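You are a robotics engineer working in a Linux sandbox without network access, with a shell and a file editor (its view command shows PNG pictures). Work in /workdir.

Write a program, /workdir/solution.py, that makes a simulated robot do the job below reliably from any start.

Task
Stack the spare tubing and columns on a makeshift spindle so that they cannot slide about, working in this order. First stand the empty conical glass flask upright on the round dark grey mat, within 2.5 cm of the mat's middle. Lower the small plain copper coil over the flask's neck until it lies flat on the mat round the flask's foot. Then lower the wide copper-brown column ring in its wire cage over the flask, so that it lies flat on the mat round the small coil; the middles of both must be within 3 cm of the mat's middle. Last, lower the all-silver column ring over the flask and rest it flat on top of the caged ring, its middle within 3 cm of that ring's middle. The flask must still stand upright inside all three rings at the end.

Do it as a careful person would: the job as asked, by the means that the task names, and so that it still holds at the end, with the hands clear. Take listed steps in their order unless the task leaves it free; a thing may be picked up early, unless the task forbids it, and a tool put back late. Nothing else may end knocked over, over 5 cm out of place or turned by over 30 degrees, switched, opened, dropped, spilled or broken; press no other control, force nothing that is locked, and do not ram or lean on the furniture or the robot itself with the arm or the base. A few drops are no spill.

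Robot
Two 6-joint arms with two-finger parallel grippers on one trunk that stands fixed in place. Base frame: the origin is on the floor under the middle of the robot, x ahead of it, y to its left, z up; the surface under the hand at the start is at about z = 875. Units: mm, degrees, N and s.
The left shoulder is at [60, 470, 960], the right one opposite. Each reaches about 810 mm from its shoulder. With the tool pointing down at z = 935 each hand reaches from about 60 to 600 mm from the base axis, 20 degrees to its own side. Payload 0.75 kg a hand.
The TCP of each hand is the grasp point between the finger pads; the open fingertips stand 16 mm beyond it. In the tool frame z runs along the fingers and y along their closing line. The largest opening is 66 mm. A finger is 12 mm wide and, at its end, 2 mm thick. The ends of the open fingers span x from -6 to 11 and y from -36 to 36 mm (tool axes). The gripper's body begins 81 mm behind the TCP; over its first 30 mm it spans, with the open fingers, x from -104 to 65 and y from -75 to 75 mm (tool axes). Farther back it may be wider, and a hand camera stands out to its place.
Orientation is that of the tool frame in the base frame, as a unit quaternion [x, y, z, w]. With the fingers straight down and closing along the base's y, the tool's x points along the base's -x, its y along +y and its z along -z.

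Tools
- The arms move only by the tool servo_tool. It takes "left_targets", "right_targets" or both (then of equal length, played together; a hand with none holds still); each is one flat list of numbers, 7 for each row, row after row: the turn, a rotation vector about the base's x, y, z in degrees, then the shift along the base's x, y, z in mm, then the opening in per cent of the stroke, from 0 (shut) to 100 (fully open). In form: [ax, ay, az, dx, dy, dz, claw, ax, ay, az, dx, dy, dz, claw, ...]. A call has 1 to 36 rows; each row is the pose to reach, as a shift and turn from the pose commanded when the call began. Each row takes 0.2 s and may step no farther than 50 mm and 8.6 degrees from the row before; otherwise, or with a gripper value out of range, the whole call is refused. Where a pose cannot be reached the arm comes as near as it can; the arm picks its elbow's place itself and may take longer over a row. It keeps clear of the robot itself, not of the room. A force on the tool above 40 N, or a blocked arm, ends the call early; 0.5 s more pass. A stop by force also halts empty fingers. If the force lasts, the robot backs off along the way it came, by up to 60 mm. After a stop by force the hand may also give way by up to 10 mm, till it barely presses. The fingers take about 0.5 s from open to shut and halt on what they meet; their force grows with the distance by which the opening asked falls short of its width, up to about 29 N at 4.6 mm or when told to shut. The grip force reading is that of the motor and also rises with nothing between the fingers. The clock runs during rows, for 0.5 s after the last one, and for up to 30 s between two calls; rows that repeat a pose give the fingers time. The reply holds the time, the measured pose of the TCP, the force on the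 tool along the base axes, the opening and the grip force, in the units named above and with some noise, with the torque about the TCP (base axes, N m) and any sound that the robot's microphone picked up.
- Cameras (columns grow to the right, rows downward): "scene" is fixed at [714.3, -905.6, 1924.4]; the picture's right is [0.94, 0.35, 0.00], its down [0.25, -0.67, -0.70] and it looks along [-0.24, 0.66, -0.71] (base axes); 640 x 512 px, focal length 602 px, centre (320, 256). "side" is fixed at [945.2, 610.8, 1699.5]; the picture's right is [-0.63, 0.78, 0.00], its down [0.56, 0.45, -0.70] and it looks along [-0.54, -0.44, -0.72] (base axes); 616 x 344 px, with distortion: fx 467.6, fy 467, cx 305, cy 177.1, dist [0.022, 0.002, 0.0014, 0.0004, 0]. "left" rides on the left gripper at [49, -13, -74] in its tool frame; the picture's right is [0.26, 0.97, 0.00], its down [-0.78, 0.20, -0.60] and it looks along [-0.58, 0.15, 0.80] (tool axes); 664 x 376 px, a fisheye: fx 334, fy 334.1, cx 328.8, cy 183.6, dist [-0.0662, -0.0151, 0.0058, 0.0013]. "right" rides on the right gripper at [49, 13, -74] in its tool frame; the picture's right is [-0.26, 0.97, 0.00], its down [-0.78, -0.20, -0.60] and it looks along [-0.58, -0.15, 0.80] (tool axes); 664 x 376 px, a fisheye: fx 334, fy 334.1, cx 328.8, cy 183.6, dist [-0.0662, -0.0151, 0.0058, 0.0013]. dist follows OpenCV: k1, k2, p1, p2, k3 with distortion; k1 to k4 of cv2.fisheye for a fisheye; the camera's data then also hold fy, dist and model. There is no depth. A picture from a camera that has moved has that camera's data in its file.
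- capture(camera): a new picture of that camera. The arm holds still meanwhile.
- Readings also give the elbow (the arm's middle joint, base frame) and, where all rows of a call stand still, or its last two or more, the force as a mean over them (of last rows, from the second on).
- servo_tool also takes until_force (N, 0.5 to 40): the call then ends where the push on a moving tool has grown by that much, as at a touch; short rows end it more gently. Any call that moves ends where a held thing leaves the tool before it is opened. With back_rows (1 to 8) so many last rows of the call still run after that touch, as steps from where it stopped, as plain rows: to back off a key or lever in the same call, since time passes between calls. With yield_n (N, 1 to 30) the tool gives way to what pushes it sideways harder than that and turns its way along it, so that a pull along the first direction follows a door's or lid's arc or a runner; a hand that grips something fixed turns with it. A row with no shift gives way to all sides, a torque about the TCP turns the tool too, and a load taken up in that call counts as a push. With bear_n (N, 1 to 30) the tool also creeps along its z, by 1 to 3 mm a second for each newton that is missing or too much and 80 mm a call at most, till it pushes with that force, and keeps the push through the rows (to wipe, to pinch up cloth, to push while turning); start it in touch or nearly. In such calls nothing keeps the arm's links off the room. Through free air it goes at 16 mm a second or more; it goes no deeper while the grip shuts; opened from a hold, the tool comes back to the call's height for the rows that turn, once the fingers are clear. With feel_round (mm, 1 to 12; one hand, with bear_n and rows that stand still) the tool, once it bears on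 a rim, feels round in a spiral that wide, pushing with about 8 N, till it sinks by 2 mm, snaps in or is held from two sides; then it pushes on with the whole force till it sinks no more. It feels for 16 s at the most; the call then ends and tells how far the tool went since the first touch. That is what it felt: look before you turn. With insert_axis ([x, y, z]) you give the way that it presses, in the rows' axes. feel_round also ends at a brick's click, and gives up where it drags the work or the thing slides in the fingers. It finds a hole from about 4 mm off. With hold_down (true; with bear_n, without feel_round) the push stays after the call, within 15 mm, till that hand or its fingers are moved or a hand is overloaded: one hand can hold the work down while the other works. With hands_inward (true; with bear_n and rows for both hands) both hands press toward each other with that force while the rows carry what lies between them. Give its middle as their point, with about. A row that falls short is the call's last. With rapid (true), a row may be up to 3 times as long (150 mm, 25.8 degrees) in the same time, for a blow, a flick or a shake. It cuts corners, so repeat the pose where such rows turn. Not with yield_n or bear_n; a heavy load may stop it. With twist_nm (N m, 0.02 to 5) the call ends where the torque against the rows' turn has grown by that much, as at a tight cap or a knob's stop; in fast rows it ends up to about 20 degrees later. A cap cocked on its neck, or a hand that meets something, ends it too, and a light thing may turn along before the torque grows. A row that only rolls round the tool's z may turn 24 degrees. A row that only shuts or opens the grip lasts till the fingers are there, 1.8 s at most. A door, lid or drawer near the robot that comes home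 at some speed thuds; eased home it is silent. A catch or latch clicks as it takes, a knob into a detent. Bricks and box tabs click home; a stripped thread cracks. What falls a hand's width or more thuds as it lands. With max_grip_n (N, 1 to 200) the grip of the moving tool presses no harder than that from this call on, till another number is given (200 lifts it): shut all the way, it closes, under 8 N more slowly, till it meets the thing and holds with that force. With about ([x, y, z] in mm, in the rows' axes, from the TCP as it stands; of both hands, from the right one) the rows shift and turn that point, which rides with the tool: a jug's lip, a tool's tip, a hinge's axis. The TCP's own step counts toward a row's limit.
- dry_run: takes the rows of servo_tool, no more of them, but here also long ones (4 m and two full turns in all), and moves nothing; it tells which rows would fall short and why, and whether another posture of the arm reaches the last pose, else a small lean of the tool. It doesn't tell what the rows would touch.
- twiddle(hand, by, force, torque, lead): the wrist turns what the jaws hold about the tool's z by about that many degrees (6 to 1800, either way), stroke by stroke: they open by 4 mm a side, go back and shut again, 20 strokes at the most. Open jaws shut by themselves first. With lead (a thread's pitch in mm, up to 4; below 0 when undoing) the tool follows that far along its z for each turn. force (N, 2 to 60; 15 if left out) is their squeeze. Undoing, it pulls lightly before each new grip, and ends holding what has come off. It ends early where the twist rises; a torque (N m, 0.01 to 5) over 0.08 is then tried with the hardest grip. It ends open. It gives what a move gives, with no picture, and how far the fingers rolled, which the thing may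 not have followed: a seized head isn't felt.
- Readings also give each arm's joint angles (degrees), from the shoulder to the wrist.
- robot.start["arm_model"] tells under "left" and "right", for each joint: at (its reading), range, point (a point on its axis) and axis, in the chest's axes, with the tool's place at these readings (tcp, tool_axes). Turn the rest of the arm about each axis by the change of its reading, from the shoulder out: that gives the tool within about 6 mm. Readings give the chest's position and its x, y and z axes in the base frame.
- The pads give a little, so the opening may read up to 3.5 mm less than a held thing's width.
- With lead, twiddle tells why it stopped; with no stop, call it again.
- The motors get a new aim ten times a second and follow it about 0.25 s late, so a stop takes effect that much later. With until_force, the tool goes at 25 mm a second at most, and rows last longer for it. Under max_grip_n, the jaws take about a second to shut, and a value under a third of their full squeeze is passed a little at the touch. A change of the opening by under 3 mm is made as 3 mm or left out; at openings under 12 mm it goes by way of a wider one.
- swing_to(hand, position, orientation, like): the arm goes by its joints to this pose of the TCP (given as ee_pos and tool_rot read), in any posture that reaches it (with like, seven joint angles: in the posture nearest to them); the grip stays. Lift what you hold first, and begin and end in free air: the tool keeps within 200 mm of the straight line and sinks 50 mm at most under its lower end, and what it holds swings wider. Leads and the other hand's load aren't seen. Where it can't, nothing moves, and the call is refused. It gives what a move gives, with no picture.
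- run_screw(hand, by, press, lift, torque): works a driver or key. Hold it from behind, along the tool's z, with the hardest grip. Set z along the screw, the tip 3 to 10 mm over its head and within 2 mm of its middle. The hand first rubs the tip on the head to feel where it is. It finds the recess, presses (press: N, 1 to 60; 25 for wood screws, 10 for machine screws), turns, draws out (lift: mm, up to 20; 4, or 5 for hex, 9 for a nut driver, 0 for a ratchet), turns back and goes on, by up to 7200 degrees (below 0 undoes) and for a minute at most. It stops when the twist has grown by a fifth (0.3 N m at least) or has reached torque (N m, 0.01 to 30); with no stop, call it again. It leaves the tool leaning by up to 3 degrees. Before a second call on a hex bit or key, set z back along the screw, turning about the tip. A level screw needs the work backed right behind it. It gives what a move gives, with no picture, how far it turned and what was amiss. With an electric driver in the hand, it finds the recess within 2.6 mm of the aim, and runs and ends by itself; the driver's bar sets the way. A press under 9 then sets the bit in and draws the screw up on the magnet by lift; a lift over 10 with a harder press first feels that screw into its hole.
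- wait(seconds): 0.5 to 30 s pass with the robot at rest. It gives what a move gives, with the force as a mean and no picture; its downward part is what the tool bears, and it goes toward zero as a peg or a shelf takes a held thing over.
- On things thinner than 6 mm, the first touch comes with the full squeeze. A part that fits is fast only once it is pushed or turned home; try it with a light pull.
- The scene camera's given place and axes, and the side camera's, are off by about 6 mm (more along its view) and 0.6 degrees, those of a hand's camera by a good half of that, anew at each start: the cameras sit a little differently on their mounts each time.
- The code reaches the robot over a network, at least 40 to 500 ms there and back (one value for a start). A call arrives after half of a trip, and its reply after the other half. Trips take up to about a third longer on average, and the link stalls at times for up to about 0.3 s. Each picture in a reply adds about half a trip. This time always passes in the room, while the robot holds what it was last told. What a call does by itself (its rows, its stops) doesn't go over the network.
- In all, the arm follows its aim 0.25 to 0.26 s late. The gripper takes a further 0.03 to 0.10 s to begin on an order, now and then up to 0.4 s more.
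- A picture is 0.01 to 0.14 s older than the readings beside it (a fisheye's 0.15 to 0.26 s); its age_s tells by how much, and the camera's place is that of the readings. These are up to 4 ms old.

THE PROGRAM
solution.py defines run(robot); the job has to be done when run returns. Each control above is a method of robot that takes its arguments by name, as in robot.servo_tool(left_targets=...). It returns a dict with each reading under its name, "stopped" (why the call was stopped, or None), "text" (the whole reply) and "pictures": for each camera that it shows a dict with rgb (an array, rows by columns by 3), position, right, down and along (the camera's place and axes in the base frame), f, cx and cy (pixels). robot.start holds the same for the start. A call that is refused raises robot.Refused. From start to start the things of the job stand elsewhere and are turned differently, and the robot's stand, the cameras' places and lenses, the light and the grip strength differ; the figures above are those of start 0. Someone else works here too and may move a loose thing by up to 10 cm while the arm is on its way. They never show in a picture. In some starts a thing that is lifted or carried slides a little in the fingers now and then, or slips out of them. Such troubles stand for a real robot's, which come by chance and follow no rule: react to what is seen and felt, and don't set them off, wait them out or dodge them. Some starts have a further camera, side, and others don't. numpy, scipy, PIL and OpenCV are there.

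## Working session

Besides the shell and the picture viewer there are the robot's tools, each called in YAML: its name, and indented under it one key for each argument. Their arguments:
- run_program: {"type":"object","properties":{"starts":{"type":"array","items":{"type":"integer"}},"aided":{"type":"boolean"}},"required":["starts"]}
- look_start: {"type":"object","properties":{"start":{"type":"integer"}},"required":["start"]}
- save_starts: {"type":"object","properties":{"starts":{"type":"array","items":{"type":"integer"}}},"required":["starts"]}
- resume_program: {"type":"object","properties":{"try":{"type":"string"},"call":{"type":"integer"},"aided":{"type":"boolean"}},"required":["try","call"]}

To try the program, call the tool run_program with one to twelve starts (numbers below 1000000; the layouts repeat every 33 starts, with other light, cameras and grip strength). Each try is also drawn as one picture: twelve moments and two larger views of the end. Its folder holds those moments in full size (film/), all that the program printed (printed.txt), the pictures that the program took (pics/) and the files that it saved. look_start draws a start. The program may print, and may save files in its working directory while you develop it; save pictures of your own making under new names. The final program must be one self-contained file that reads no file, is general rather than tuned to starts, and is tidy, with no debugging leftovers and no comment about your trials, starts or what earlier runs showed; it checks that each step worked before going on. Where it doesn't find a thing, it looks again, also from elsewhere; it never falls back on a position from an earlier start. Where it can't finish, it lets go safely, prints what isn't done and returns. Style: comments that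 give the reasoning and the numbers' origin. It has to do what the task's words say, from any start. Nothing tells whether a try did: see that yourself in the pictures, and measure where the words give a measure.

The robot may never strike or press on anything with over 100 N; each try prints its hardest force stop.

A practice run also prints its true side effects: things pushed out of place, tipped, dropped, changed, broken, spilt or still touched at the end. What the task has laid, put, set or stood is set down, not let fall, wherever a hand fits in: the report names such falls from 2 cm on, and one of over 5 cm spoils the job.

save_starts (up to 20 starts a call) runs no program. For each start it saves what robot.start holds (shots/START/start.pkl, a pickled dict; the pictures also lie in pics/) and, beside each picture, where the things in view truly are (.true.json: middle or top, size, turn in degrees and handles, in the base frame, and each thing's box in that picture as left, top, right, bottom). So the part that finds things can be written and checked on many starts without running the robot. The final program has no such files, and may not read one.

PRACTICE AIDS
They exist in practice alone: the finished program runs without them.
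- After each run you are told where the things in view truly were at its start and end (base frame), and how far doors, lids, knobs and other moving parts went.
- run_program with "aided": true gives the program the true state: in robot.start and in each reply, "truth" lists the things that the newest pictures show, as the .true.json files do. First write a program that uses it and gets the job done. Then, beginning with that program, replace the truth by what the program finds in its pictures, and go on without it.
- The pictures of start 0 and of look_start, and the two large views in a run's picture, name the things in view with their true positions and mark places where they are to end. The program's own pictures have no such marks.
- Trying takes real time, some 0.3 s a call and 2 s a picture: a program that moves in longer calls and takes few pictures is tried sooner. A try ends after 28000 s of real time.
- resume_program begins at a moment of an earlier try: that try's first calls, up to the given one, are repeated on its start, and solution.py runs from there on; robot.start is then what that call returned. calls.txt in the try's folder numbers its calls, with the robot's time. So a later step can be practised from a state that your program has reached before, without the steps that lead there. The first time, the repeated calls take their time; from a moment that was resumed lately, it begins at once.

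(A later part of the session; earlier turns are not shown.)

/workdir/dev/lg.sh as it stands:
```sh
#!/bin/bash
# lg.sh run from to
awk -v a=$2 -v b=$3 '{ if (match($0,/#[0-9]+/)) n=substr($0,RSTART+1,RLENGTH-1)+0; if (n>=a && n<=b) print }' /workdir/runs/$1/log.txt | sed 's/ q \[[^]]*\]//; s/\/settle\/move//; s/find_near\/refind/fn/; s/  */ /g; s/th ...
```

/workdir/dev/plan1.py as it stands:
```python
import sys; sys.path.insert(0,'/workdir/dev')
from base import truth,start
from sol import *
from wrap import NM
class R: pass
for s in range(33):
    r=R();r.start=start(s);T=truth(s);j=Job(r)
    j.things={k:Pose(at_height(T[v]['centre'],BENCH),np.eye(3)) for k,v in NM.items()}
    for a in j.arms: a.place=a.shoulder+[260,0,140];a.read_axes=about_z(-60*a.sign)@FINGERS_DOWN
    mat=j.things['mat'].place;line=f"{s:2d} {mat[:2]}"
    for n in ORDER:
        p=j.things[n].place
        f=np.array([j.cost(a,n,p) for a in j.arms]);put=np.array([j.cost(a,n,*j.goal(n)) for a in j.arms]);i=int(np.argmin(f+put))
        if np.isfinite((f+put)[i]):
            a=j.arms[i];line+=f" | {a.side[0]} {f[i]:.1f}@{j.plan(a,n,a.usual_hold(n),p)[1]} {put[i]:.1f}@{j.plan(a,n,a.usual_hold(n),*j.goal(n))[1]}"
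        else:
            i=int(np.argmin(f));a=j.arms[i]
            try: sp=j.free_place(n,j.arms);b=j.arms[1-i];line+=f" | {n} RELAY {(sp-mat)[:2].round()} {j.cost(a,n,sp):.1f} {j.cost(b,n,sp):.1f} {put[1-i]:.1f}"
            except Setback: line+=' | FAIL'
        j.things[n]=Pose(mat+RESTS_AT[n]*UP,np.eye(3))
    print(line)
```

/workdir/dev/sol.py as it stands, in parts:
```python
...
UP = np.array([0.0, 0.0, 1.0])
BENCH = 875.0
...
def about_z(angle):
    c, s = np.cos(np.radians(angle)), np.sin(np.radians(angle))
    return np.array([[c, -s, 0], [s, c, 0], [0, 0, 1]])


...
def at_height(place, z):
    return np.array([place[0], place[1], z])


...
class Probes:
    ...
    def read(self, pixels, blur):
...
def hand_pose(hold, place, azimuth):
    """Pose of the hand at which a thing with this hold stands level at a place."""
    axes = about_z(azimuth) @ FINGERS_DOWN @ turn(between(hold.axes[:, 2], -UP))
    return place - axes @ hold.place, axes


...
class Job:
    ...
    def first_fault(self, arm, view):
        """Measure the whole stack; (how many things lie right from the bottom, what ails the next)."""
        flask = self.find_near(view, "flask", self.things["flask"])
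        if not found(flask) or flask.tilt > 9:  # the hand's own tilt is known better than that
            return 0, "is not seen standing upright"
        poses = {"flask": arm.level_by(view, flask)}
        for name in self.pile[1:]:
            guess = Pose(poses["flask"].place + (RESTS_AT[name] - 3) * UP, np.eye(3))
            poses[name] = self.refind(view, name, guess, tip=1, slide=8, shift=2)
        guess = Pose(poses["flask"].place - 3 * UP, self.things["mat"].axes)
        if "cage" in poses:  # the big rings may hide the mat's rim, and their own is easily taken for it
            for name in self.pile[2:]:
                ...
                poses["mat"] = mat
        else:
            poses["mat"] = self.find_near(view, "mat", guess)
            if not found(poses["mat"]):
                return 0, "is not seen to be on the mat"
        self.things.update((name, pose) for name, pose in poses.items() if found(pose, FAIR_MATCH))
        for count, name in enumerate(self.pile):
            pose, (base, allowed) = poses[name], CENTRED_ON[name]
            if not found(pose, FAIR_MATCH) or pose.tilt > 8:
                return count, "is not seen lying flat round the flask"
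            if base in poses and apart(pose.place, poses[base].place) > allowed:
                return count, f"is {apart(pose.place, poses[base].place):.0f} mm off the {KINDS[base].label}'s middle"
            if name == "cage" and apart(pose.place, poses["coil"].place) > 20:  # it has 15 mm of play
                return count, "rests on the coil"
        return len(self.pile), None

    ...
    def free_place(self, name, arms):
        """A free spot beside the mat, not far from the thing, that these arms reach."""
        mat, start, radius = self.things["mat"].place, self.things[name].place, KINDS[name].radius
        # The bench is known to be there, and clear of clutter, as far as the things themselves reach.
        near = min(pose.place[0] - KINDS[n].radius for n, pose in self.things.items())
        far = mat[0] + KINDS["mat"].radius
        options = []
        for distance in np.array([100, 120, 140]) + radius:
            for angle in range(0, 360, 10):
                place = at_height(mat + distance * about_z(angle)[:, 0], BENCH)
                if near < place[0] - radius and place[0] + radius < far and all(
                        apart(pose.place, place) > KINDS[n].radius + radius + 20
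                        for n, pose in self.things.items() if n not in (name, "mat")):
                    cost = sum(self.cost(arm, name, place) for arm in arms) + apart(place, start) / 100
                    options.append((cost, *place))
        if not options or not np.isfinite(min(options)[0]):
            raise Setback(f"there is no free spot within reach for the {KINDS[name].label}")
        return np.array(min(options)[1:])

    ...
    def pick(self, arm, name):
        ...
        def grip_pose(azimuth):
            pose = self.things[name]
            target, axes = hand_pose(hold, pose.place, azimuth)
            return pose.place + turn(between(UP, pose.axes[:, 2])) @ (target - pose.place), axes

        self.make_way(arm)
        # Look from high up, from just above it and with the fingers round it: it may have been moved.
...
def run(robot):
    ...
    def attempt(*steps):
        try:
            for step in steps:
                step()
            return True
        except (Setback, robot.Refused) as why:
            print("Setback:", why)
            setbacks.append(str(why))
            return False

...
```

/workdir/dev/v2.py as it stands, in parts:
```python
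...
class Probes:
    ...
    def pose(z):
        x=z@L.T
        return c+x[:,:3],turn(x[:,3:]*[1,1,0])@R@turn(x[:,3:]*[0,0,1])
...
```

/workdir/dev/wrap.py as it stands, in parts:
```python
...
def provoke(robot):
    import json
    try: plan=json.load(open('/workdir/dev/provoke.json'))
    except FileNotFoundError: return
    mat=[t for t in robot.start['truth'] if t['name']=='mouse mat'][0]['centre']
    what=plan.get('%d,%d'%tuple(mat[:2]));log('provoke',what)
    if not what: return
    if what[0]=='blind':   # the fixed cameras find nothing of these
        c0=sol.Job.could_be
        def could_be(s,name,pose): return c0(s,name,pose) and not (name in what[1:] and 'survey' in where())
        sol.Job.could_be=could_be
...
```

```bash
cd /workdir; python dev/rs.py 014 | grep -v "low:" | cut -c1-170; dev/lg.sh 014_start3 104 135 190
```

```text
== 014_start0 ['#133', '274s']
   ** moved coil [324.0, 204.0, 883.0] -> [316.0, 201.0, 883.0] tilt 0 at call 55
   end: flask 5 coil 9 cage 11 silver 4 z [931, 886, 895, 929] tilt [0, 0, 0, 0]
== 014_start3 ['#191', '295s']
   ** moved coil [325.0, 191.0, 883.0] -> [318.0, 192.0, 883.0] tilt 1 at call 34
   ** moved cage [452.0, 480.0, 892.0] -> [447.0, 475.0, 892.0] tilt 0 at call 58
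   ** moved silver [445.0, -302.0, 892.0] -> [437.0, -302.0, 893.0] tilt 1 at call 86
   !! stack/inspect the flask is said to be wrong
   ** moved silver [419.0, -54.0, 929.0] -> [408.0, -57.0, 929.0] tilt 0 at call 116
   ** moved cage [419.0, -54.0, 895.0] -> [417.0, -55.0, 903.0] tilt 1 at call 117
   ** moved cage [417.0, -55.0, 904.0] -> [432.0, -250.0, 937.0] tilt 4 at call 119
   ** moved cage [432.0, -250.0, 937.0] -> [439.0, -251.0, 900.0] tilt 5 at call 121
   !! put_aside/put_on_bench/set_down the silver ring meets something 11 mm above its place
   ** moved cage [441.0, -251.0, 897.0] -> [431.0, -260.0, 935.0] tilt 1 at call 126
   ** moved cage [431.0, -260.0, 935.0] -> [434.0, -254.0, 900.0] tilt 5 at call 128
   !! put_aside/put_on_bench/set_down the silver ring meets something 10 mm above its place
   ** moved cage [435.0, -254.0, 899.0] -> [430.0, -256.0, 946.0] tilt 3 at call 132
   ** moved cage [430.0, -256.0, 946.0] -> [430.0, -253.0, 892.0] tilt 0 at call 134
   !! put_aside/put_on_bench/set_down/carry/settle the right hand stays 21 mm short of its aim
   ** moved cage [430.0, -252.0, 892.0] -> [422.0, -251.0, 903.0] tilt 4 at call 136
   ** moved cage [422.0, -251.0, 903.0] -> [431.0, -249.0, 892.0] tilt 0 at call 138
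   !! put_aside/put_on_bench/set_down/carry/settle the right hand stays 21 mm short of its aim
   ** moved cage [431.0, -249.0, 892.0] -> [422.0, -251.0, 904.0] tilt 4 at call 140
   ** moved cage [422.0, -251.0, 904.0] -> [432.0, -250.0, 892.0] tilt 0 at call 142
   !! put_aside/put_on_bench/set_down/carry/settle the right hand stays 22 mm short of its aim
   ** moved cage [432.0, -250.0, 892.0] -> [422.0, -252.0, 901.0] tilt 6 at call 144
   ** moved cage [422.0, -252.0, 901.0] -> [432.0, -250.0, 892.0] tilt 0 at call 146
   !! put_aside/put_on_bench/set_down/carry/settle the right hand stays 21 mm short of its aim
   ** moved cage [432.0, -250.0, 892.0] -> [422.0, -250.0, 902.0] tilt 7 at call 148
   ** moved cage [422.0, -250.0, 902.0] -> [431.0, -249.0, 892.0] tilt 0 at call 150
   !! put_aside/put_on_bench/set_down/carry/settle the right hand stays 20 mm short of its aim
   ** moved cage [431.0, -249.0, 892.0] -> [423.0, -250.0, 906.0] tilt 6 at call 152
   ** moved cage [423.0, -250.0, 906.0] -> [430.0, -250.0, 892.0] tilt 0 at call 154
   !! put_aside/put_on_bench/set_down/carry/settle the right hand stays 19 mm short of its aim
   ** moved cage [431.0, -250.0, 892.0] -> [423.0, -252.0, 903.0] tilt 8 at call 156
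   ** moved cage [423.0, -252.0, 903.0] -> [430.0, -251.0, 892.0] tilt 0 at call 158
   !! put_aside/put_on_bench/set_down/carry/settle the right hand stays 19 mm short of its aim
   ** moved cage [430.0, -251.0, 892.0] -> [422.0, -249.0, 906.0] tilt 7 at call 160
   ** moved cage [422.0, -249.0, 906.0] -> [430.0, -250.0, 892.0] tilt 0 at call 162
   !! put_aside/put_on_bench/set_down/carry/settle the right hand stays 18 mm short of its aim
   ** moved cage [431.0, -249.0, 892.0] -> [423.0, -253.0, 905.0] tilt 7 at call 164
   ** moved cage [423.0, -253.0, 906.0] -> [431.0, -250.0, 892.0] tilt 0 at call 166
   !! put_aside/put_on_bench/set_down/carry/settle the right hand stays 19 mm short of its aim
   ** moved cage [432.0, -250.0, 892.0] -> [424.0, -252.0, 904.0] tilt 7 at call 168
   ** moved cage [424.0, -252.0, 904.0] -> [431.0, -249.0, 892.0] tilt 0 at call 170
   !! put_aside/put_on_bench/set_down/carry/settle the right hand stays 20 mm short of its aim
   ** moved cage [431.0, -249.0, 892.0] -> [423.0, -252.0, 906.0] tilt 6 at call 172
   ** moved cage [423.0, -252.0, 906.0] -> [432.0, -250.0, 892.0] tilt 0 at call 174
   !! put_aside/put_on_bench/set_down/carry/settle the right hand stays 18 mm short of its aim
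   ** moved cage [432.0, -250.0, 892.0] -> [424.0, -251.0, 908.0] tilt 6 at call 176
   ** moved cage [424.0, -251.0, 909.0] -> [432.0, -249.0, 892.0] tilt 0 at call 178
   !! put_aside/put_on_bench/set_down/carry/settle the right hand stays 18 mm short of its aim
   ** moved cage [432.0, -249.0, 892.0] -> [424.0, -252.0, 906.0] tilt 7 at call 180
   ** moved cage [424.0, -252.0, 906.0] -> [431.0, -250.0, 892.0] tilt 0 at call 182
   !! put_aside/put_on_bench/set_down/carry/settle the right hand stays 18 mm short of its aim
   ** moved cage [431.0, -250.0, 892.0] -> [425.0, -251.0, 908.0] tilt 6 at call 184
   ** moved cage [425.0, -251.0, 908.0] -> [431.0, -249.0, 892.0] tilt 0 at call 186
   !! put_aside/put_on_bench/set_down/carry/settle the right hand stays 18 mm short of its aim
   end: flask 3 coil 5 cage 196 silver 10 z [931, 886, 892, 926] tilt [0, 0, 0, 0]
== 014_start7 ['#146', '289s']
   ** moved coil [356.0, 127.0, 883.0] -> [394.0, 157.0, 883.0] tilt 0 at call 27
   ** moved coil [394.0, 157.0, 883.0] -> [427.0, 183.0, 883.0] tilt 0 at call 28
   ** moved coil [427.0, 183.0, 883.0] -> [428.0, 189.0, 883.0] tilt 0 at call 39
   ** moved cage [435.0, 360.0, 892.0] -> [428.0, 354.0, 892.0] tilt 0 at call 64
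   !! stack provoked
   !! stack provoked
   end: flask 1 coil 2 cage 5 silver 2 z [931, 886, 895, 929] tilt [0, 0, 0, 0]
== 014_start18 ['#139', '229s']
   ** moved flask [498.0, 135.0, 928.0] -> [474.0, 197.0, 928.0] tilt 0 at call 5
   !! stack/inspect the flask is 33 mm off the mat's middle
   ** moved silver [405.0, -288.0, 892.0] -> [404.0, -281.0, 894.0] tilt 1 at call 119
   end: flask 2 coil 3 cage 6 silver 1 z [931, 886, 895, 929] tilt [0, 0, 0, 0]
== 014_start19 ['#140', '285s']
   ** moved flask [456.0, 259.0, 928.0] -> [438.0, 175.0, 928.0] tilt 0 at call 5
   ** moved silver [328.0, -376.0, 892.0] -> [329.0, -366.0, 895.0] tilt 2 at call 92
   !! stack provoked
   !! stack provoked
   !! stack provoked
   !! stack provoked
   end: flask 1 coil 3 cage 4 silver 207 z [931, 886, 895, 892] tilt [0, 0, 0, 0]
== 014_start24 ['#220', '373s']
   ** moved coil [318.0, 94.0, 883.0] -> [310.0, 89.0, 883.0] tilt 0 at call 55
   !! stack/inspect the copper coil is said to be wrong
   ** moved silver [417.0, -188.0, 935.0] -> [418.0, -187.0, 929.0] tilt 0 at call 215
   end: flask 5 coil 10 cage 5 silver 7 z [931, 886, 895, 929] tilt [0, 0, 0, 0]
#104 170s stack/inspect/look_down/move r n3 [ 422.6 -47.1 1113.4] F [ -9.6 -19.6 -10.7] w 65.9 0.2 flask:421,-55,878,t0 silver:420,-52,912,t0 
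 fit#105 stack/inspect/first_fault/fn flask [424.3 -49.4 873.4] d[-0.2 -0.9 -0.4] tilt [0. 0.2] m 0.40 s 1.00 true-off [ 3.3 5.6 -4.6] t0
 fit#105 stack/inspect/first_fault/refind coil [423. -47.4 877.4] d[-2.3 2.1 3.9] tilt [1.5 0. ] m 0.49 s 1.00 true-off [ 5. 5.6 -0.6] t0
 fit#105 stack/inspect/first_fault/refind cage [422.9 -46.2 875.5] d[-2.5 3.2 2.1] tilt [ 0.3 -0.6] m 0.32 s 0.95 true-off [ 4.9 5.8 -2.5] t0
 fit#105 stack/inspect/first_fault/refind silver [423.7 -45.7 913.2] d[-1.6 3.8 5.8] tilt [ 3.3 -7. ] m 0.25 s 0.90 true-off [3.7 6.3 1.2] t0
 fit#105 stack/inspect/first_fault/refind mat [405.9 -41.9 871.2] d[-19.4 7.5 0.7] tilt [ 1.8 -1. ] m 0.09 s 0.45 true-off [-18.1 12.1 -3.3] t0
!! stack/inspect the flask is said to be wrong
#106 172s take_stock r n0 [ 422.6 -46.7 1113.9] F [ -7.8 -17. -7.3] w 65.9 0.1 flask:421,-55,878,t0 silver:420,-52,912,t0 
#107 174s fetch/pick/move r n5 [ 437.1 -125.8 1035.7] F [11.7 16.9 3.8] w 25.7 0.1 flask:421,-55,878,t0 silver:420,-52,912,t0 
 fit#108 fetch/pick/sight/fn silver [420.8 -49.6 909. ] d[-2.9 -3.9 -4.2] tilt [-1.3 0.1] m 0.28 s 0.57 true-off [ 0.8 2.4 -3. ] t0
 fit#108 fetch/pick/sight/fn silver [420.7 -49.5 909.4] d[ 2.5 1.7 -3.8] tilt [-1.3 0.7] m 0.28 s 0.57 true-off [ 0.7 2.5 -2.6] t0
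 fit#108 fetch/pick/sight/fn silver [503.5 71.6 901.5] d[ 7.3 2.8 -11.7] tilt [-2.5 -0.9] m 0.05 s 0.92 true-off [ 83.5 123.6 -10.5] t0
 fit#108 fetch/pick/sight/fn silver [ 462.1 -117.2 916.8] d[-1.1 11.9 3.6] tilt [ 4.3 -0.1] m 0.07 s 0.51 true-off [ 42.1 -65.2 4.8] t0
 fit#108 fetch/pick/sight silver [420.7 -49.5 909.4] d[-0. 0.1 0.4] tilt [-1.4 0.7] m 0.28 s 0.57 true-off [ 0.7 2.5 -2.6] t0
#109 177s fetch/pick r n4 [ 436.3 -129.6 982.6] F [1.8 3.8 6.4] w 25.7 0.0 flask:421,-55,878,t0 silver:420,-52,912,t0 
 fit#110 fetch/pick/sight/fn silver [424.1 -42.7 903.2] d[ 3.4 6.9 -5.8] tilt [1.7 4.1] m 0.28 s 0.61 true-off [ 4.1 9.3 -8.8] t0
 fit#110 fetch/pick/sight/fn silver [424.2 -42.6 902.9] d[ 2.9 12.5 -6.1] tilt [1.9 4. ] m 0.29 s 0.61 true-off [ 4.2 9.4 -9.1] t0
 fit#110 fetch/pick/sight/fn silver [424.1 -42.7 903.3] d[ -3.2 -14.6 -5.7] tilt [1.7 4.1] m 0.29 s 0.61 true-off [ 4.1 9.3 -8.7] t0
 fit#110 fetch/pick/sight/fn silver [421.8 -53.3 900.8] d[39.5 19.8 -8.2] tilt [ 5.2 -3.2] m 0.19 s 0.59 true-off [ 1.8 -1.3 -11.2] t0
 fit#110 fetch/pick/sight silver [424.5 -42.5 902.2] d[ 0.3 0.2 -1. ] tilt [2.4 4.1] m 0.28 s 0.61 true-off [ 4.5 9.5 -9.8] t0
#111 181s fetch/pick r n6 [ 443.6 -122.8 928.2] F [ 0.9 2. 11.1] w 25.7 0.0 flask:421,-55,878,t0 silver:420,-52,912,t0 
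 fit#112 fetch/pick/sight/fn silver [422.6 -40.9 905.2] d[-1.6 1.8 2. ] tilt [1.6 2.7] m 0.31 s 0.58 true-off [ 2.6 11.1 -6.8] t0
 fit#112 fetch/pick/sight/fn silver [419.1 -46.1 908.1] d[-2.6 -3.9 4.9] tilt [1.1 0.5] m 0.32 s 0.55 true-off [-0.9 5.9 -3.9] t0
 fit#112 fetch/pick/sight/fn silver [422.1 -39.2 907. ] d[ -8.6 -36. 3.8] tilt [-0.5 3.4] m 0.31 s 0.57 true-off [ 2.1 12.8 -5. ] t0
 fit#112 fetch/pick/sight/fn silver [484.2 28. 899.7] d[-21.4 4.2 -3.5] tilt [2.3 6.7] m 0.06 s 0.51 true-off [ 64.2 80. -12.3] t0
 fit#112 fetch/pick/sight silver [419.1 -46.1 908.2] d[-3.5 -5.3 3. ] tilt [1. 0.5] m 0.32 s 0.55 true-off [-0.9 5.9 -3.8] t0
#113 184s fetch/pick r n2 [ 443.8 -122.5 928.4] F [ -6.9 -15.8 4.3] w 25.4 0.1 flask:421,-55,878,t0 silver:420,-52,912,t0 
#114 185s fetch/pick r n2 [ 437. -115.1 920.4] F [-5.7 -7.4 0.7] w 25.7 0.0 flask:421,-55,878,t0 silver:420,-52,912,t0 
#115 186s fetch/pick r n2 [ 438.1 -118.6 921.4] F [10.8 14.7 -3.4] w 25.7 0.6 flask:421,-55,878,t0 silver:419,-54,912,t0 
** moved silver [419.0, -54.0, 929.0] -> [408.0, -57.0, 929.0] tilt 0 at call 116
#116 188s fetch/pick/grip r n3 [ 438.3 -118.9 921.9] F [ 8.4 13.7 0.6] w 14.4 31.0 flask:422,-56,878,t0 silver:408,-57,912,t0 
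** moved cage [419.0, -54.0, 895.0] -> [417.0, -55.0, 903.0] tilt 1 at call 117
#117 189s fetch/pick/move r n3 [ 437.5 -119.9 931.2] F [ -1.7 -0.8 -11.9] w 14.0 31.1 flask:422,-56,878,t0 silver:407,-57,919,t1 
 fit#118 fetch/pick/check_hold silver [406.7 -50.5 915.6] d[-15.1 -8.2 1. ] tilt [0.4 0.7] m 0.29 s 0.53 true-off [-0.3 6.5 -5.4] t1
** moved cage [417.0, -55.0, 904.0] -> [432.0, -250.0, 937.0] tilt 4 at call 119
#119 193s put_aside/put_on_bench/travel r n17 [ 399.7 -308.2 972. ] F [1.2 3.5 6.6] w 14.0 30.9 flask:422,-56,878,t0 silver:425,-243,946,t4 
 fit#120 put_aside/put_on_bench/check_hold silver [ 428.4 -239.9 955.1] d[-0.3 -1.5 -0.2] tilt [-1. -1.3] m 0.20 s 0.52 true-off [3.4 3.1 2.1] t4
 fit#120 put_aside/put_on_bench/check_hold silver [ 422.3 -242.4 923.8] d[ -6.4 -4.1 -31.5] tilt [-10.7 1.4] m 0.28 s 0.45 true-off [ -2.7 0.6 -29.2] t4
** moved cage [432.0, -250.0, 937.0] -> [439.0, -251.0, 900.0] tilt 5 at call 121
#121 196s put_aside/put_on_bench/set_down/carry r n7 [ 408.4 -313.8 922. ] F [ 1. 6.1 11.9] w 14.4 31.2 flask:422,-56,878,t0 silver:431,-249,908,t5 
#122 197s put_aside/put_on_bench/set_down/feel_down/move r n2 [ 409. -313.4 921.4] F [-0.2 7. 14.4] w 14.4 31.2 flask:422,-56,878,t0 silver:431,-248,908,t4 
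#123 198s put_aside/put_on_bench/set_down/feel_down/move r n2 [ 409.2 -313.4 921.3] F [-0.2 3.3 14.1] w 14.4 31.0 flask:422,-56,878,t0 silver:432,-248,908,t4 
#124 199s put_aside/put_on_bench/set_down/feel_down/move r n2 [ 408.8 -313.1 920.5] F [ 1.4 6.2 20.2] w 14.4 31.1 flask:422,-56,878,t0 silver:432,-247,907,t3 
!! put_aside/put_on_bench/set_down the silver ring meets something 11 mm above its place
#125 201s take_stock r n0 [ 409. -313.2 920.4] F [ 3.3 7.1 19.8] w 14.4 31.0 flask:422,-56,878,t0 silver:432,-248,907,t3 
** moved cage [441.0, -251.0, 897.0] -> [431.0, -260.0, 935.0] tilt 1 at call 126
#126 203s put_aside/put_on_bench/travel r n7 [ 385.3 -311.8 964.6] F [ -9. -11.7 -5.5] w 14.4 30.7 flask:422,-56,878,t0 silver:426,-254,949,t1 
 fit#127 put_aside/put_on_bench/check_hold silver [ 425.6 -248.1 922.2] d[ 2.5 -2.4 -5.6] tilt [-3.7 3.3] m 0.25 s 0.47 true-off [ -0.4 5.9 -29.8] t1
** moved cage [431.0, -260.0, 935.0] -> [434.0, -254.0, 900.0] tilt 5 at call 128
#128 206s put_aside/put_on_bench/set_down/carry r n6 [ 386.6 -306.6 921.9] F [3. 3. 7.1] w 14.4 31.1 flask:422,-56,878,t0 silver:425,-250,907,t5 
#129 207s put_aside/put_on_bench/set_down/feel_down/move r n2 [ 387. -306.5 921.7] F [-2.6 1.2 11.3] w 14.4 31.0 flask:422,-56,878,t0 silver:426,-250,906,t5 
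#130 208s put_aside/put_on_bench/set_down/feel_down/move r n2 [ 387.7 -306. 921.3] F [-2.7 3.9 16.9] w 14.4 30.8 flask:422,-56,878,t0 silver:426,-249,906,t5 
!! put_aside/put_on_bench/set_down the silver ring meets something 10 mm above its place
#131 209s take_stock r n0 [ 388. -306.1 921.2] F [-3.2 2.9 15.8] w 14.4 31.1 flask:422,-56,878,t0 silver:426,-249,906,t5 
** moved cage [435.0, -254.0, 899.0] -> [430.0, -256.0, 946.0] tilt 3 at call 132
#132 211s put_aside/put_on_bench/travel r n6 [ 374.5 -300.5 971.2] F [ -9.3 -12.3 -5.9] w 14.4 31.3 flask:422,-56,878,t0 silver:423,-250,957,t3 
 fit#133 put_aside/put_on_bench/check_hold silver [ 426.1 -242. 933.5] d[ 0.3 -0.4 -0.5] tilt [-1.2 0.8] m 0.20 s 0.47 true-off [ 3.1 8. -29.5] t3
 fit#133 put_aside/put_on_bench/check_hold silver [ 427.9 -244.2 965.5] d[ 2.1 -2.6 31.5] tilt [ 4.6 -5.8] m 0.31 s 0.50 true-off [4.9 5.8 2.5] t3
** moved cage [430.0, -256.0, 946.0] -> [430.0, -253.0, 892.0] tilt 0 at call 134
#134 215s put_aside/put_on_bench/set_down/carry r n9 [ 375.2 -293.7 920.9] F [-19.1 -14.9 28.7] w 14.4 31.1 flask:422,-56,878,t0 silver:424,-245,909,t0 
!! put_aside/put_on_bench/set_down/carry/settle the right hand stays 21 mm short of its aim
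#135 217s take_stock r n0 [ 375.5 -293.5 920.9] F [-18.3 -14.8 29.4] w 14.4 31.4 flask:422,-56,878,t0 silver:425,-245,909,t0 
** moved cage [430.0, -252.0, 892.0] -> [422.0, -251.0, 903.0] tilt 4 at call 136
```

```bash
cd /workdir; python - <<'E'
p='/workdir/dev/sol.py';s=open(p).read()
def rep(a,b):
    global s
    assert s.count(a)==1,(s.count(a),a)
    s=s.replace(a,b)
rep('''            target, axes = hand_pose(hold, pose.place, azimuth)
            return pose.place''','''            target, axes = hand_pose(hold, pose.place, azimuth)
            if name == "silver" and name in self.pile:  # less deep, or the fingertips catch the cage too
                target = target + 9 * UP
            return pose.place''')
rep("flask.tilt > 9:  # the hand's own tilt is known better than that","flask.tilt > 12:  # the hand's own tilt is known to 7 degrees")
rep("or pose.tilt > 8:","or pose.tilt > 12:  # from above, tilt shows to some 7 degrees")
rep('''            setbacks.append(str(why))
''','''            setbacks.append("".join(filter(str.isalpha, str(why))))  # the same, whatever the figures
''')
open(p,'w').write(s)
import json
json.dump({'424,-54':['fault',4,0],'366,-48':['fault',4,3],'397,-23':['fault',4,2]},open('/workdir/dev/provoke.json','w'))
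E
awk 'length>120' dev/sol.py; grep -h "first_fault.* silver" runs/01[1234]*/log.txt | sed 's/.*tilt \[\(.*\)\] m \([0-9.]*\).*/\2 \1/' | sort -n | awk '{printf "%s/%.0f ", $1, sqrt($2*$2+$3*$3)}'
```

```text
0.18/4 0.19/5 0.19/6 0.21/3 0.22/6 0.22/6 0.22/2 0.23/2 0.23/6 0.23/1 0.24/5 0.25/1 0.25/8 0.25/2 0.25/3 0.26/2 0.26/0 0.26/1 0.26/4 0.26/3 0.27/7 0.27/2 0.27/1 0.27/1 0.30/1 0.30/2 0.30/3 0.30/1 0.31/1 0.31/1 0.31/1 0.34/1 
```

run_program:
  starts: [3,18,19]
  aided: true

```text
start 3: the program ran to its end; ended at 240 s after 155 calls; force stops 0; side effects: none; picture: runs/015_start3/film.png
truly, at the start (base frame, mm): conical flask middle [469.0, 241.0, 928.0], turned 159.0 degrees; mouse mat middle [424.0, -54.0, 876.0], turned 10.0 degrees; tubing coil middle [325.0, 191.0, 883.0], turned -70.0 degrees; capillary column middle [452.0, 480.0, 892.0], turned 85.0 degrees; packed column middle [445.0, -302.0, 892.0], turned -2.0 degrees; crimp cap middle [580.0, -80.0, 958.0], turned -90.0 degrees; autosampler vial middle [568.0, 25.0, 896.0], turned -90.0 degrees; crimp cap middle [580.0, -120.0, 958.0], turned -90.0 degrees; headspace vial middle [580.0, -80.0, 918.0], turned -90.0 degrees; autosampler vial middle [568.0, 91.0, 896.0], turned -90.0 degrees; crimp cap middle [580.0, -160.0, 958.0], turned -90.0 degrees; headspace vial middle [580.0, -120.0, 918.0], turned -90.0 degrees; autosampler vial middle [568.0, 135.0, 896.0], turned -90.0 degrees; headspace vial middle [580.0, -160.0, 918.0], turned -90.0 degrees; vial rack middle [590.0, 80.0, 885.0], turned -90.0 degrees; autosampler vial middle [612.0, 25.0, 896.0], turned -90.0 degrees
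truly, at the end (base frame, mm): conical flask middle [421.0, -57.0, 931.0], turned 79.0 degrees; mouse mat middle [424.0, -54.0, 876.0], turned 10.0 degrees; tubing coil middle [418.0, -55.0, 886.0], turned -132.0 degrees; capillary column middle [411.0, -54.0, 895.0], turned -18.0 degrees; packed column middle [426.0, -267.0, 892.0], turned -15.0 degrees; crimping ram middle [630.0, -360.0, 1028.0], slid to -0.0 (shut 0.0, open 45.0); crimping press lever middle [633.0, -405.0, 1242.0], turned to -0.0 degrees (shut 0.0, open 65.0); centrifuge tube middle [594.0, 362.0, 938.0], turned -90.0 degrees; vortex mixer speed dial middle [595.0, 558.0, 911.0], turned to 0.0 degrees (shut 0.0, open 240.0); sample reader scan key middle [593.0, -618.0, 898.0], slid to -0.0 (shut 0.0, open 2.0); marker pen middle [555.0, 660.0, 884.0], turned -86.0 degrees; centrifuge tube middle [646.0, 362.0, 938.0], turned -90.0 degrees; centrifuge tube middle [594.0, 258.0, 938.0], turned -90.0 degrees; bench cloth middle [377.0, -782.0, 876.0], its own corners [[266.0, -668.0, 876.0], [261.0, -885.0, 877.0], [481.0, -892.0, 876.0], [486.0, -674.0, 877.0]], 100% lying open; sample prep upper drawer middle [440.0, 510.0, 734.0], slid to 0.0 (shut 0.0, open 360.0); tube rack middle [620.0, 310.0, 905.0], turned -90.0 degrees
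truly, parts that move: crimping ram slides from 0 (shut) to 45 (open) mm: -0 at the start, -0 to -0 on the way, -0 at the end; crimping press lever turns from 0 (shut) to 65 (open) degrees: -0 at the start, -0 to -0 on the way, -0 at the end; vortex mixer speed dial turns from 0 (shut) to 240 (open) degrees: 0 at the start, 0 to 0 on the way, 0 at the end; sample prep upper drawer slides from 0 (shut) to 360 (open) mm: 0 at the start, 0 to 0 on the way, 0 at the end; block heater power switch turns from 0 (shut) to 20 (open) degrees: -0 at the start, -0 to -0 on the way, -0 at the end; sample reader scan key slides from 0 (shut) to 2 (open) mm: -0 at the start, -0 to -0 on the way, -0 at the end; vortex mixer cup slides from 0 (shut) to 3 (open) mm: -0 at the start, -0 to -0 on the way, -0 at the end; sample prep lower drawer slides from 0 (shut) to 360 (open) mm: 0 at the start, 0 to 0 on the way, 0 at the end
Setback: the flask is said to be wrong
Setback: there is no free spot within reach for the caged ring
Setback: there is no free spot within reach for the caged ring
Setback: there is no free spot within reach for the caged ring
Setback: there is no free spot within reach for the caged ring
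Setback: there is no free spot within reach for the caged ring
Not done, or not seen to be right: flask, copper coil, caged ring, silver ring

start 18: the program ran to its end; ended at 220 s after 140 calls; force stops 0; side effects: none; picture: runs/015_start18/film.png
truly, at the start (base frame, mm): conical flask middle [498.0, 135.0, 928.0], turned 40.0 degrees; mouse mat middle [366.0, -48.0, 876.0], turned 178.0 degrees; tubing coil middle [362.0, 160.0, 883.0], turned 82.0 degrees; capillary column middle [347.0, 391.0, 892.0], turned 54.0 degrees; packed column middle [405.0, -288.0, 892.0], turned 90.0 degrees; crimp cap middle [580.0, -130.0, 958.0], turned -90.0 degrees; autosampler vial middle [568.0, -25.0, 896.0], turned -90.0 degrees; crimp cap middle [580.0, -170.0, 958.0], turned -90.0 degrees; headspace vial middle [580.0, -130.0, 918.0], turned -90.0 degrees; centrifuge tube middle [594.0, 312.0, 938.0], turned -90.0 degrees; centrifuge tube middle [594.0, 208.0, 938.0], turned -90.0 degrees; autosampler vial middle [568.0, 41.0, 896.0], turned -90.0 degrees; crimp cap middle [580.0, -210.0, 958.0], turned -90.0 degrees; headspace vial middle [580.0, -170.0, 918.0], turned -90.0 degrees; autosampler vial middle [568.0, 85.0, 896.0], turned -90.0 degrees; headspace vial middle [580.0, -210.0, 918.0], turned -90.0 degrees
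truly, at the end (base frame, mm): conical flask middle [364.0, -51.0, 931.0], turned 1.0 degrees; mouse mat middle [366.0, -50.0, 876.0], turned 178.0 degrees; tubing coil middle [360.0, -45.0, 886.0], turned 45.0 degrees; capillary column middle [361.0, -46.0, 895.0], turned -74.0 degrees; packed column middle [362.0, -45.0, 929.0], turned 126.0 degrees; crimping ram middle [630.0, -410.0, 1028.0], slid to -0.0 (shut 0.0, open 45.0); crimping press lever middle [633.0, -455.0, 1242.0], turned to -0.0 degrees (shut 0.0, open 65.0); vortex mixer speed dial middle [595.0, 508.0, 911.0], turned to 0.0 degrees (shut 0.0, open 240.0); marker pen middle [555.0, 610.0, 884.0], turned -86.0 degrees; centrifuge tube middle [594.0, 312.0, 938.0], turned -90.0 degrees; crimp cap middle [580.0, -210.0, 958.0], turned -90.0 degrees; sample reader scan key middle [593.0, -668.0, 898.0], slid to -0.0 (shut 0.0, open 2.0); centrifuge tube middle [646.0, 312.0, 938.0], turned -90.0 degrees; block heater heat dial middle [564.0, 718.0, 917.0], turned to 0.0 degrees (shut 0.0, open 270.0); vortex mixer cup middle [700.0, 480.0, 973.0], slid to -0.0 (shut 0.0, open 3.0); headspace vial middle [580.0, -210.0, 918.0], turned -90.0 degrees
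truly, parts that move: crimping press lever turns from 0 (shut) to 65 (open) degrees: -0 at the start, -0 to -0 on the way, -0 at the end; sample reader scan key slides from 0 (shut) to 2 (open) mm: -0 at the start, -0 to -0 on the way, -0 at the end; vial upper drawer slides from 0 (shut) to 360 (open) mm: 0 at the start, 0 to 0 on the way, 0 at the end; vortex mixer speed dial turns from 0 (shut) to 240 (open) degrees: 0 at the start, 0 to 0 on the way, 0 at the end; block heater power switch turns from 0 (shut) to 20 (open) degrees: -0 at the start, -0 to -0 on the way, -0 at the end; sample prep upper drawer slides from 0 (shut) to 360 (open) mm: 0 at the start, 0 to 0 on the way, 0 at the end; block heater heat dial turns from 0 (shut) to 270 (open) degrees: 0 at the start, 0 to 0 on the way, 0 at the end; vortex mixer cup slides from 0 (shut) to 3 (open) mm: -0 at the start, -0 to -0 on the way, -0 at the end
Setback: the silver ring is said to be wrong
The stack stands.

start 19: the program ran to its end; ended at 369 s after 189 calls; force stops 0; side effects: none; picture: runs/015_start19/film.png
truly, at the start (base frame, mm): conical flask middle [456.0, 259.0, 928.0], turned 37.0 degrees; mouse mat middle [397.0, -23.0, 876.0], turned -100.0 degrees; tubing coil middle [323.0, 276.0, 883.0], turned 29.0 degrees; capillary column middle [386.0, 518.0, 892.0], turned 63.0 degrees; packed column middle [328.0, -376.0, 892.0], turned 94.0 degrees; centrifuge tube middle [594.0, 362.0, 938.0], turned -90.0 degrees; crimping ram middle [630.0, -360.0, 1028.0], slid to -0.0 (shut 0.0, open 45.0); sample reader scan key middle [593.0, -618.0, 898.0], slid to -0.0 (shut 0.0, open 2.0); centrifuge tube middle [646.0, 362.0, 938.0], turned -90.0 degrees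; vortex mixer speed dial middle [595.0, 558.0, 911.0], turned to 0.0 degrees (shut 0.0, open 240.0); centrifuge tube middle [594.0, 258.0, 938.0], turned -90.0 degrees; tube rack middle [620.0, 310.0, 905.0], turned -90.0 degrees; crimping press lever middle [633.0, -405.0, 1242.0], turned to -0.0 degrees (shut 0.0, open 65.0); centrifuge tube middle [646.0, 258.0, 938.0], turned -90.0 degrees; vortex mixer cup middle [700.0, 530.0, 973.0], slid to -0.0 (shut 0.0, open 3.0); sample reader middle [665.0, -580.0, 950.0], turned -90.0 degrees
truly, at the end (base frame, mm): conical flask middle [396.0, -24.0, 931.0], turned -12.0 degrees; mouse mat middle [398.0, -23.0, 876.0], turned -100.0 degrees; tubing coil middle [393.0, -23.0, 886.0], turned -59.0 degrees; capillary column middle [392.0, -26.0, 895.0], turned -39.0 degrees; packed column middle [394.0, -27.0, 929.0], turned -163.0 degrees; crimping ram middle [630.0, -360.0, 1028.0], slid to -0.0 (shut 0.0, open 45.0); centrifuge tube middle [594.0, 362.0, 938.0], turned -90.0 degrees; crimping press lever middle [633.0, -405.0, 1242.0], turned to -0.0 degrees (shut 0.0, open 65.0); vortex mixer speed dial middle [595.0, 558.0, 911.0], turned to 0.0 degrees (shut 0.0, open 240.0); sample reader scan key middle [593.0, -618.0, 898.0], slid to -0.0 (shut 0.0, open 2.0); marker pen middle [555.0, 660.0, 884.0], turned -86.0 degrees; centrifuge tube middle [646.0, 362.0, 938.0], turned -90.0 degrees; centrifuge tube middle [594.0, 258.0, 938.0], turned -90.0 degrees; bench cloth middle [377.0, -782.0, 876.0], its own corners [[266.0, -668.0, 876.0], [261.0, -885.0, 877.0], [481.0, -892.0, 876.0], [486.0, -674.0, 877.0]], 100% lying open; sample prep upper drawer middle [440.0, 510.0, 734.0], slid to 0.0 (shut 0.0, open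 360.0); tube rack middle [620.0, 310.0, 905.0], turned -90.0 degrees
truly, parts that move: crimping ram slides from 0 (shut) to 45 (open) mm: -0 at the start, -0 to -0 on the way, -0 at the end; sample reader scan key slides from 0 (shut) to 2 (open) mm: -0 at the start, -0 to -0 on the way, -0 at the end; vortex mixer speed dial turns from 0 (shut) to 240 (open) degrees: 0 at the start, 0 to 0 on the way, 0 at the end; crimping press lever turns from 0 (shut) to 65 (open) degrees: -0 at the start, -0 to -0 on the way, -0 at the end; vortex mixer cup slides from 0 (shut) to 3 (open) mm: -0 at the start, -0 to -0 on the way, -0 at the end; sample prep upper drawer slides from 0 (shut) to 360 (open) mm: 0 at the start, 0 to 0 on the way, 0 at the end; block heater power switch turns from 0 (shut) to 20 (open) degrees: -0 at the start, -0 to -0 on the way, -0 at the end; sample prep lower drawer slides from 0 (shut) to 360 (open) mm: 0 at the start, 0 to 0 on the way, 0 at the end
Setback: the caged ring is said to be wrong
The stack stands.
```

```bash
cd /workdir; python - <<'E'
p='/workdir/dev/sol.py';s=open(p).read()
def rep(a,b):
    global s
    assert s.count(a)==1,(s.count(a),a)
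    s=s.replace(a,b)
rep('''        for distance in np.array([100, 120, 140]) + radius:
            for angle in range(0, 360, 10):
                place = at_height(mat + distance * about_z(angle)[:, 0], BENCH)
                if near < place[0] - radius and place[0] + radius < far and all(
''','''        for distance in np.array([100, 120, 140, 220, 300, 340]) + radius:
            for angle in range(0, 360, 10):
                place = at_height(mat + distance * about_z(angle)[:, 0], BENCH)
                if near < place[0] - radius and place[0] + radius < far and abs(place[1]) + radius < 620 and all(
''')
rep('''        """A free spot beside the mat, not far from the thing, that these arms reach."""''','''        """A free spot off the mat, not far from the thing, that these arms reach."""''')
open(p,'w').write(s)
E
python dev/plan1.py > dev/o2.txt; diff dev/o1.txt dev/o2.txt; awk 'length>120' dev/sol.py; echo '{"424,-54":["fault",4,0]}' > dev/provoke.json
```

```text
(no output)
```

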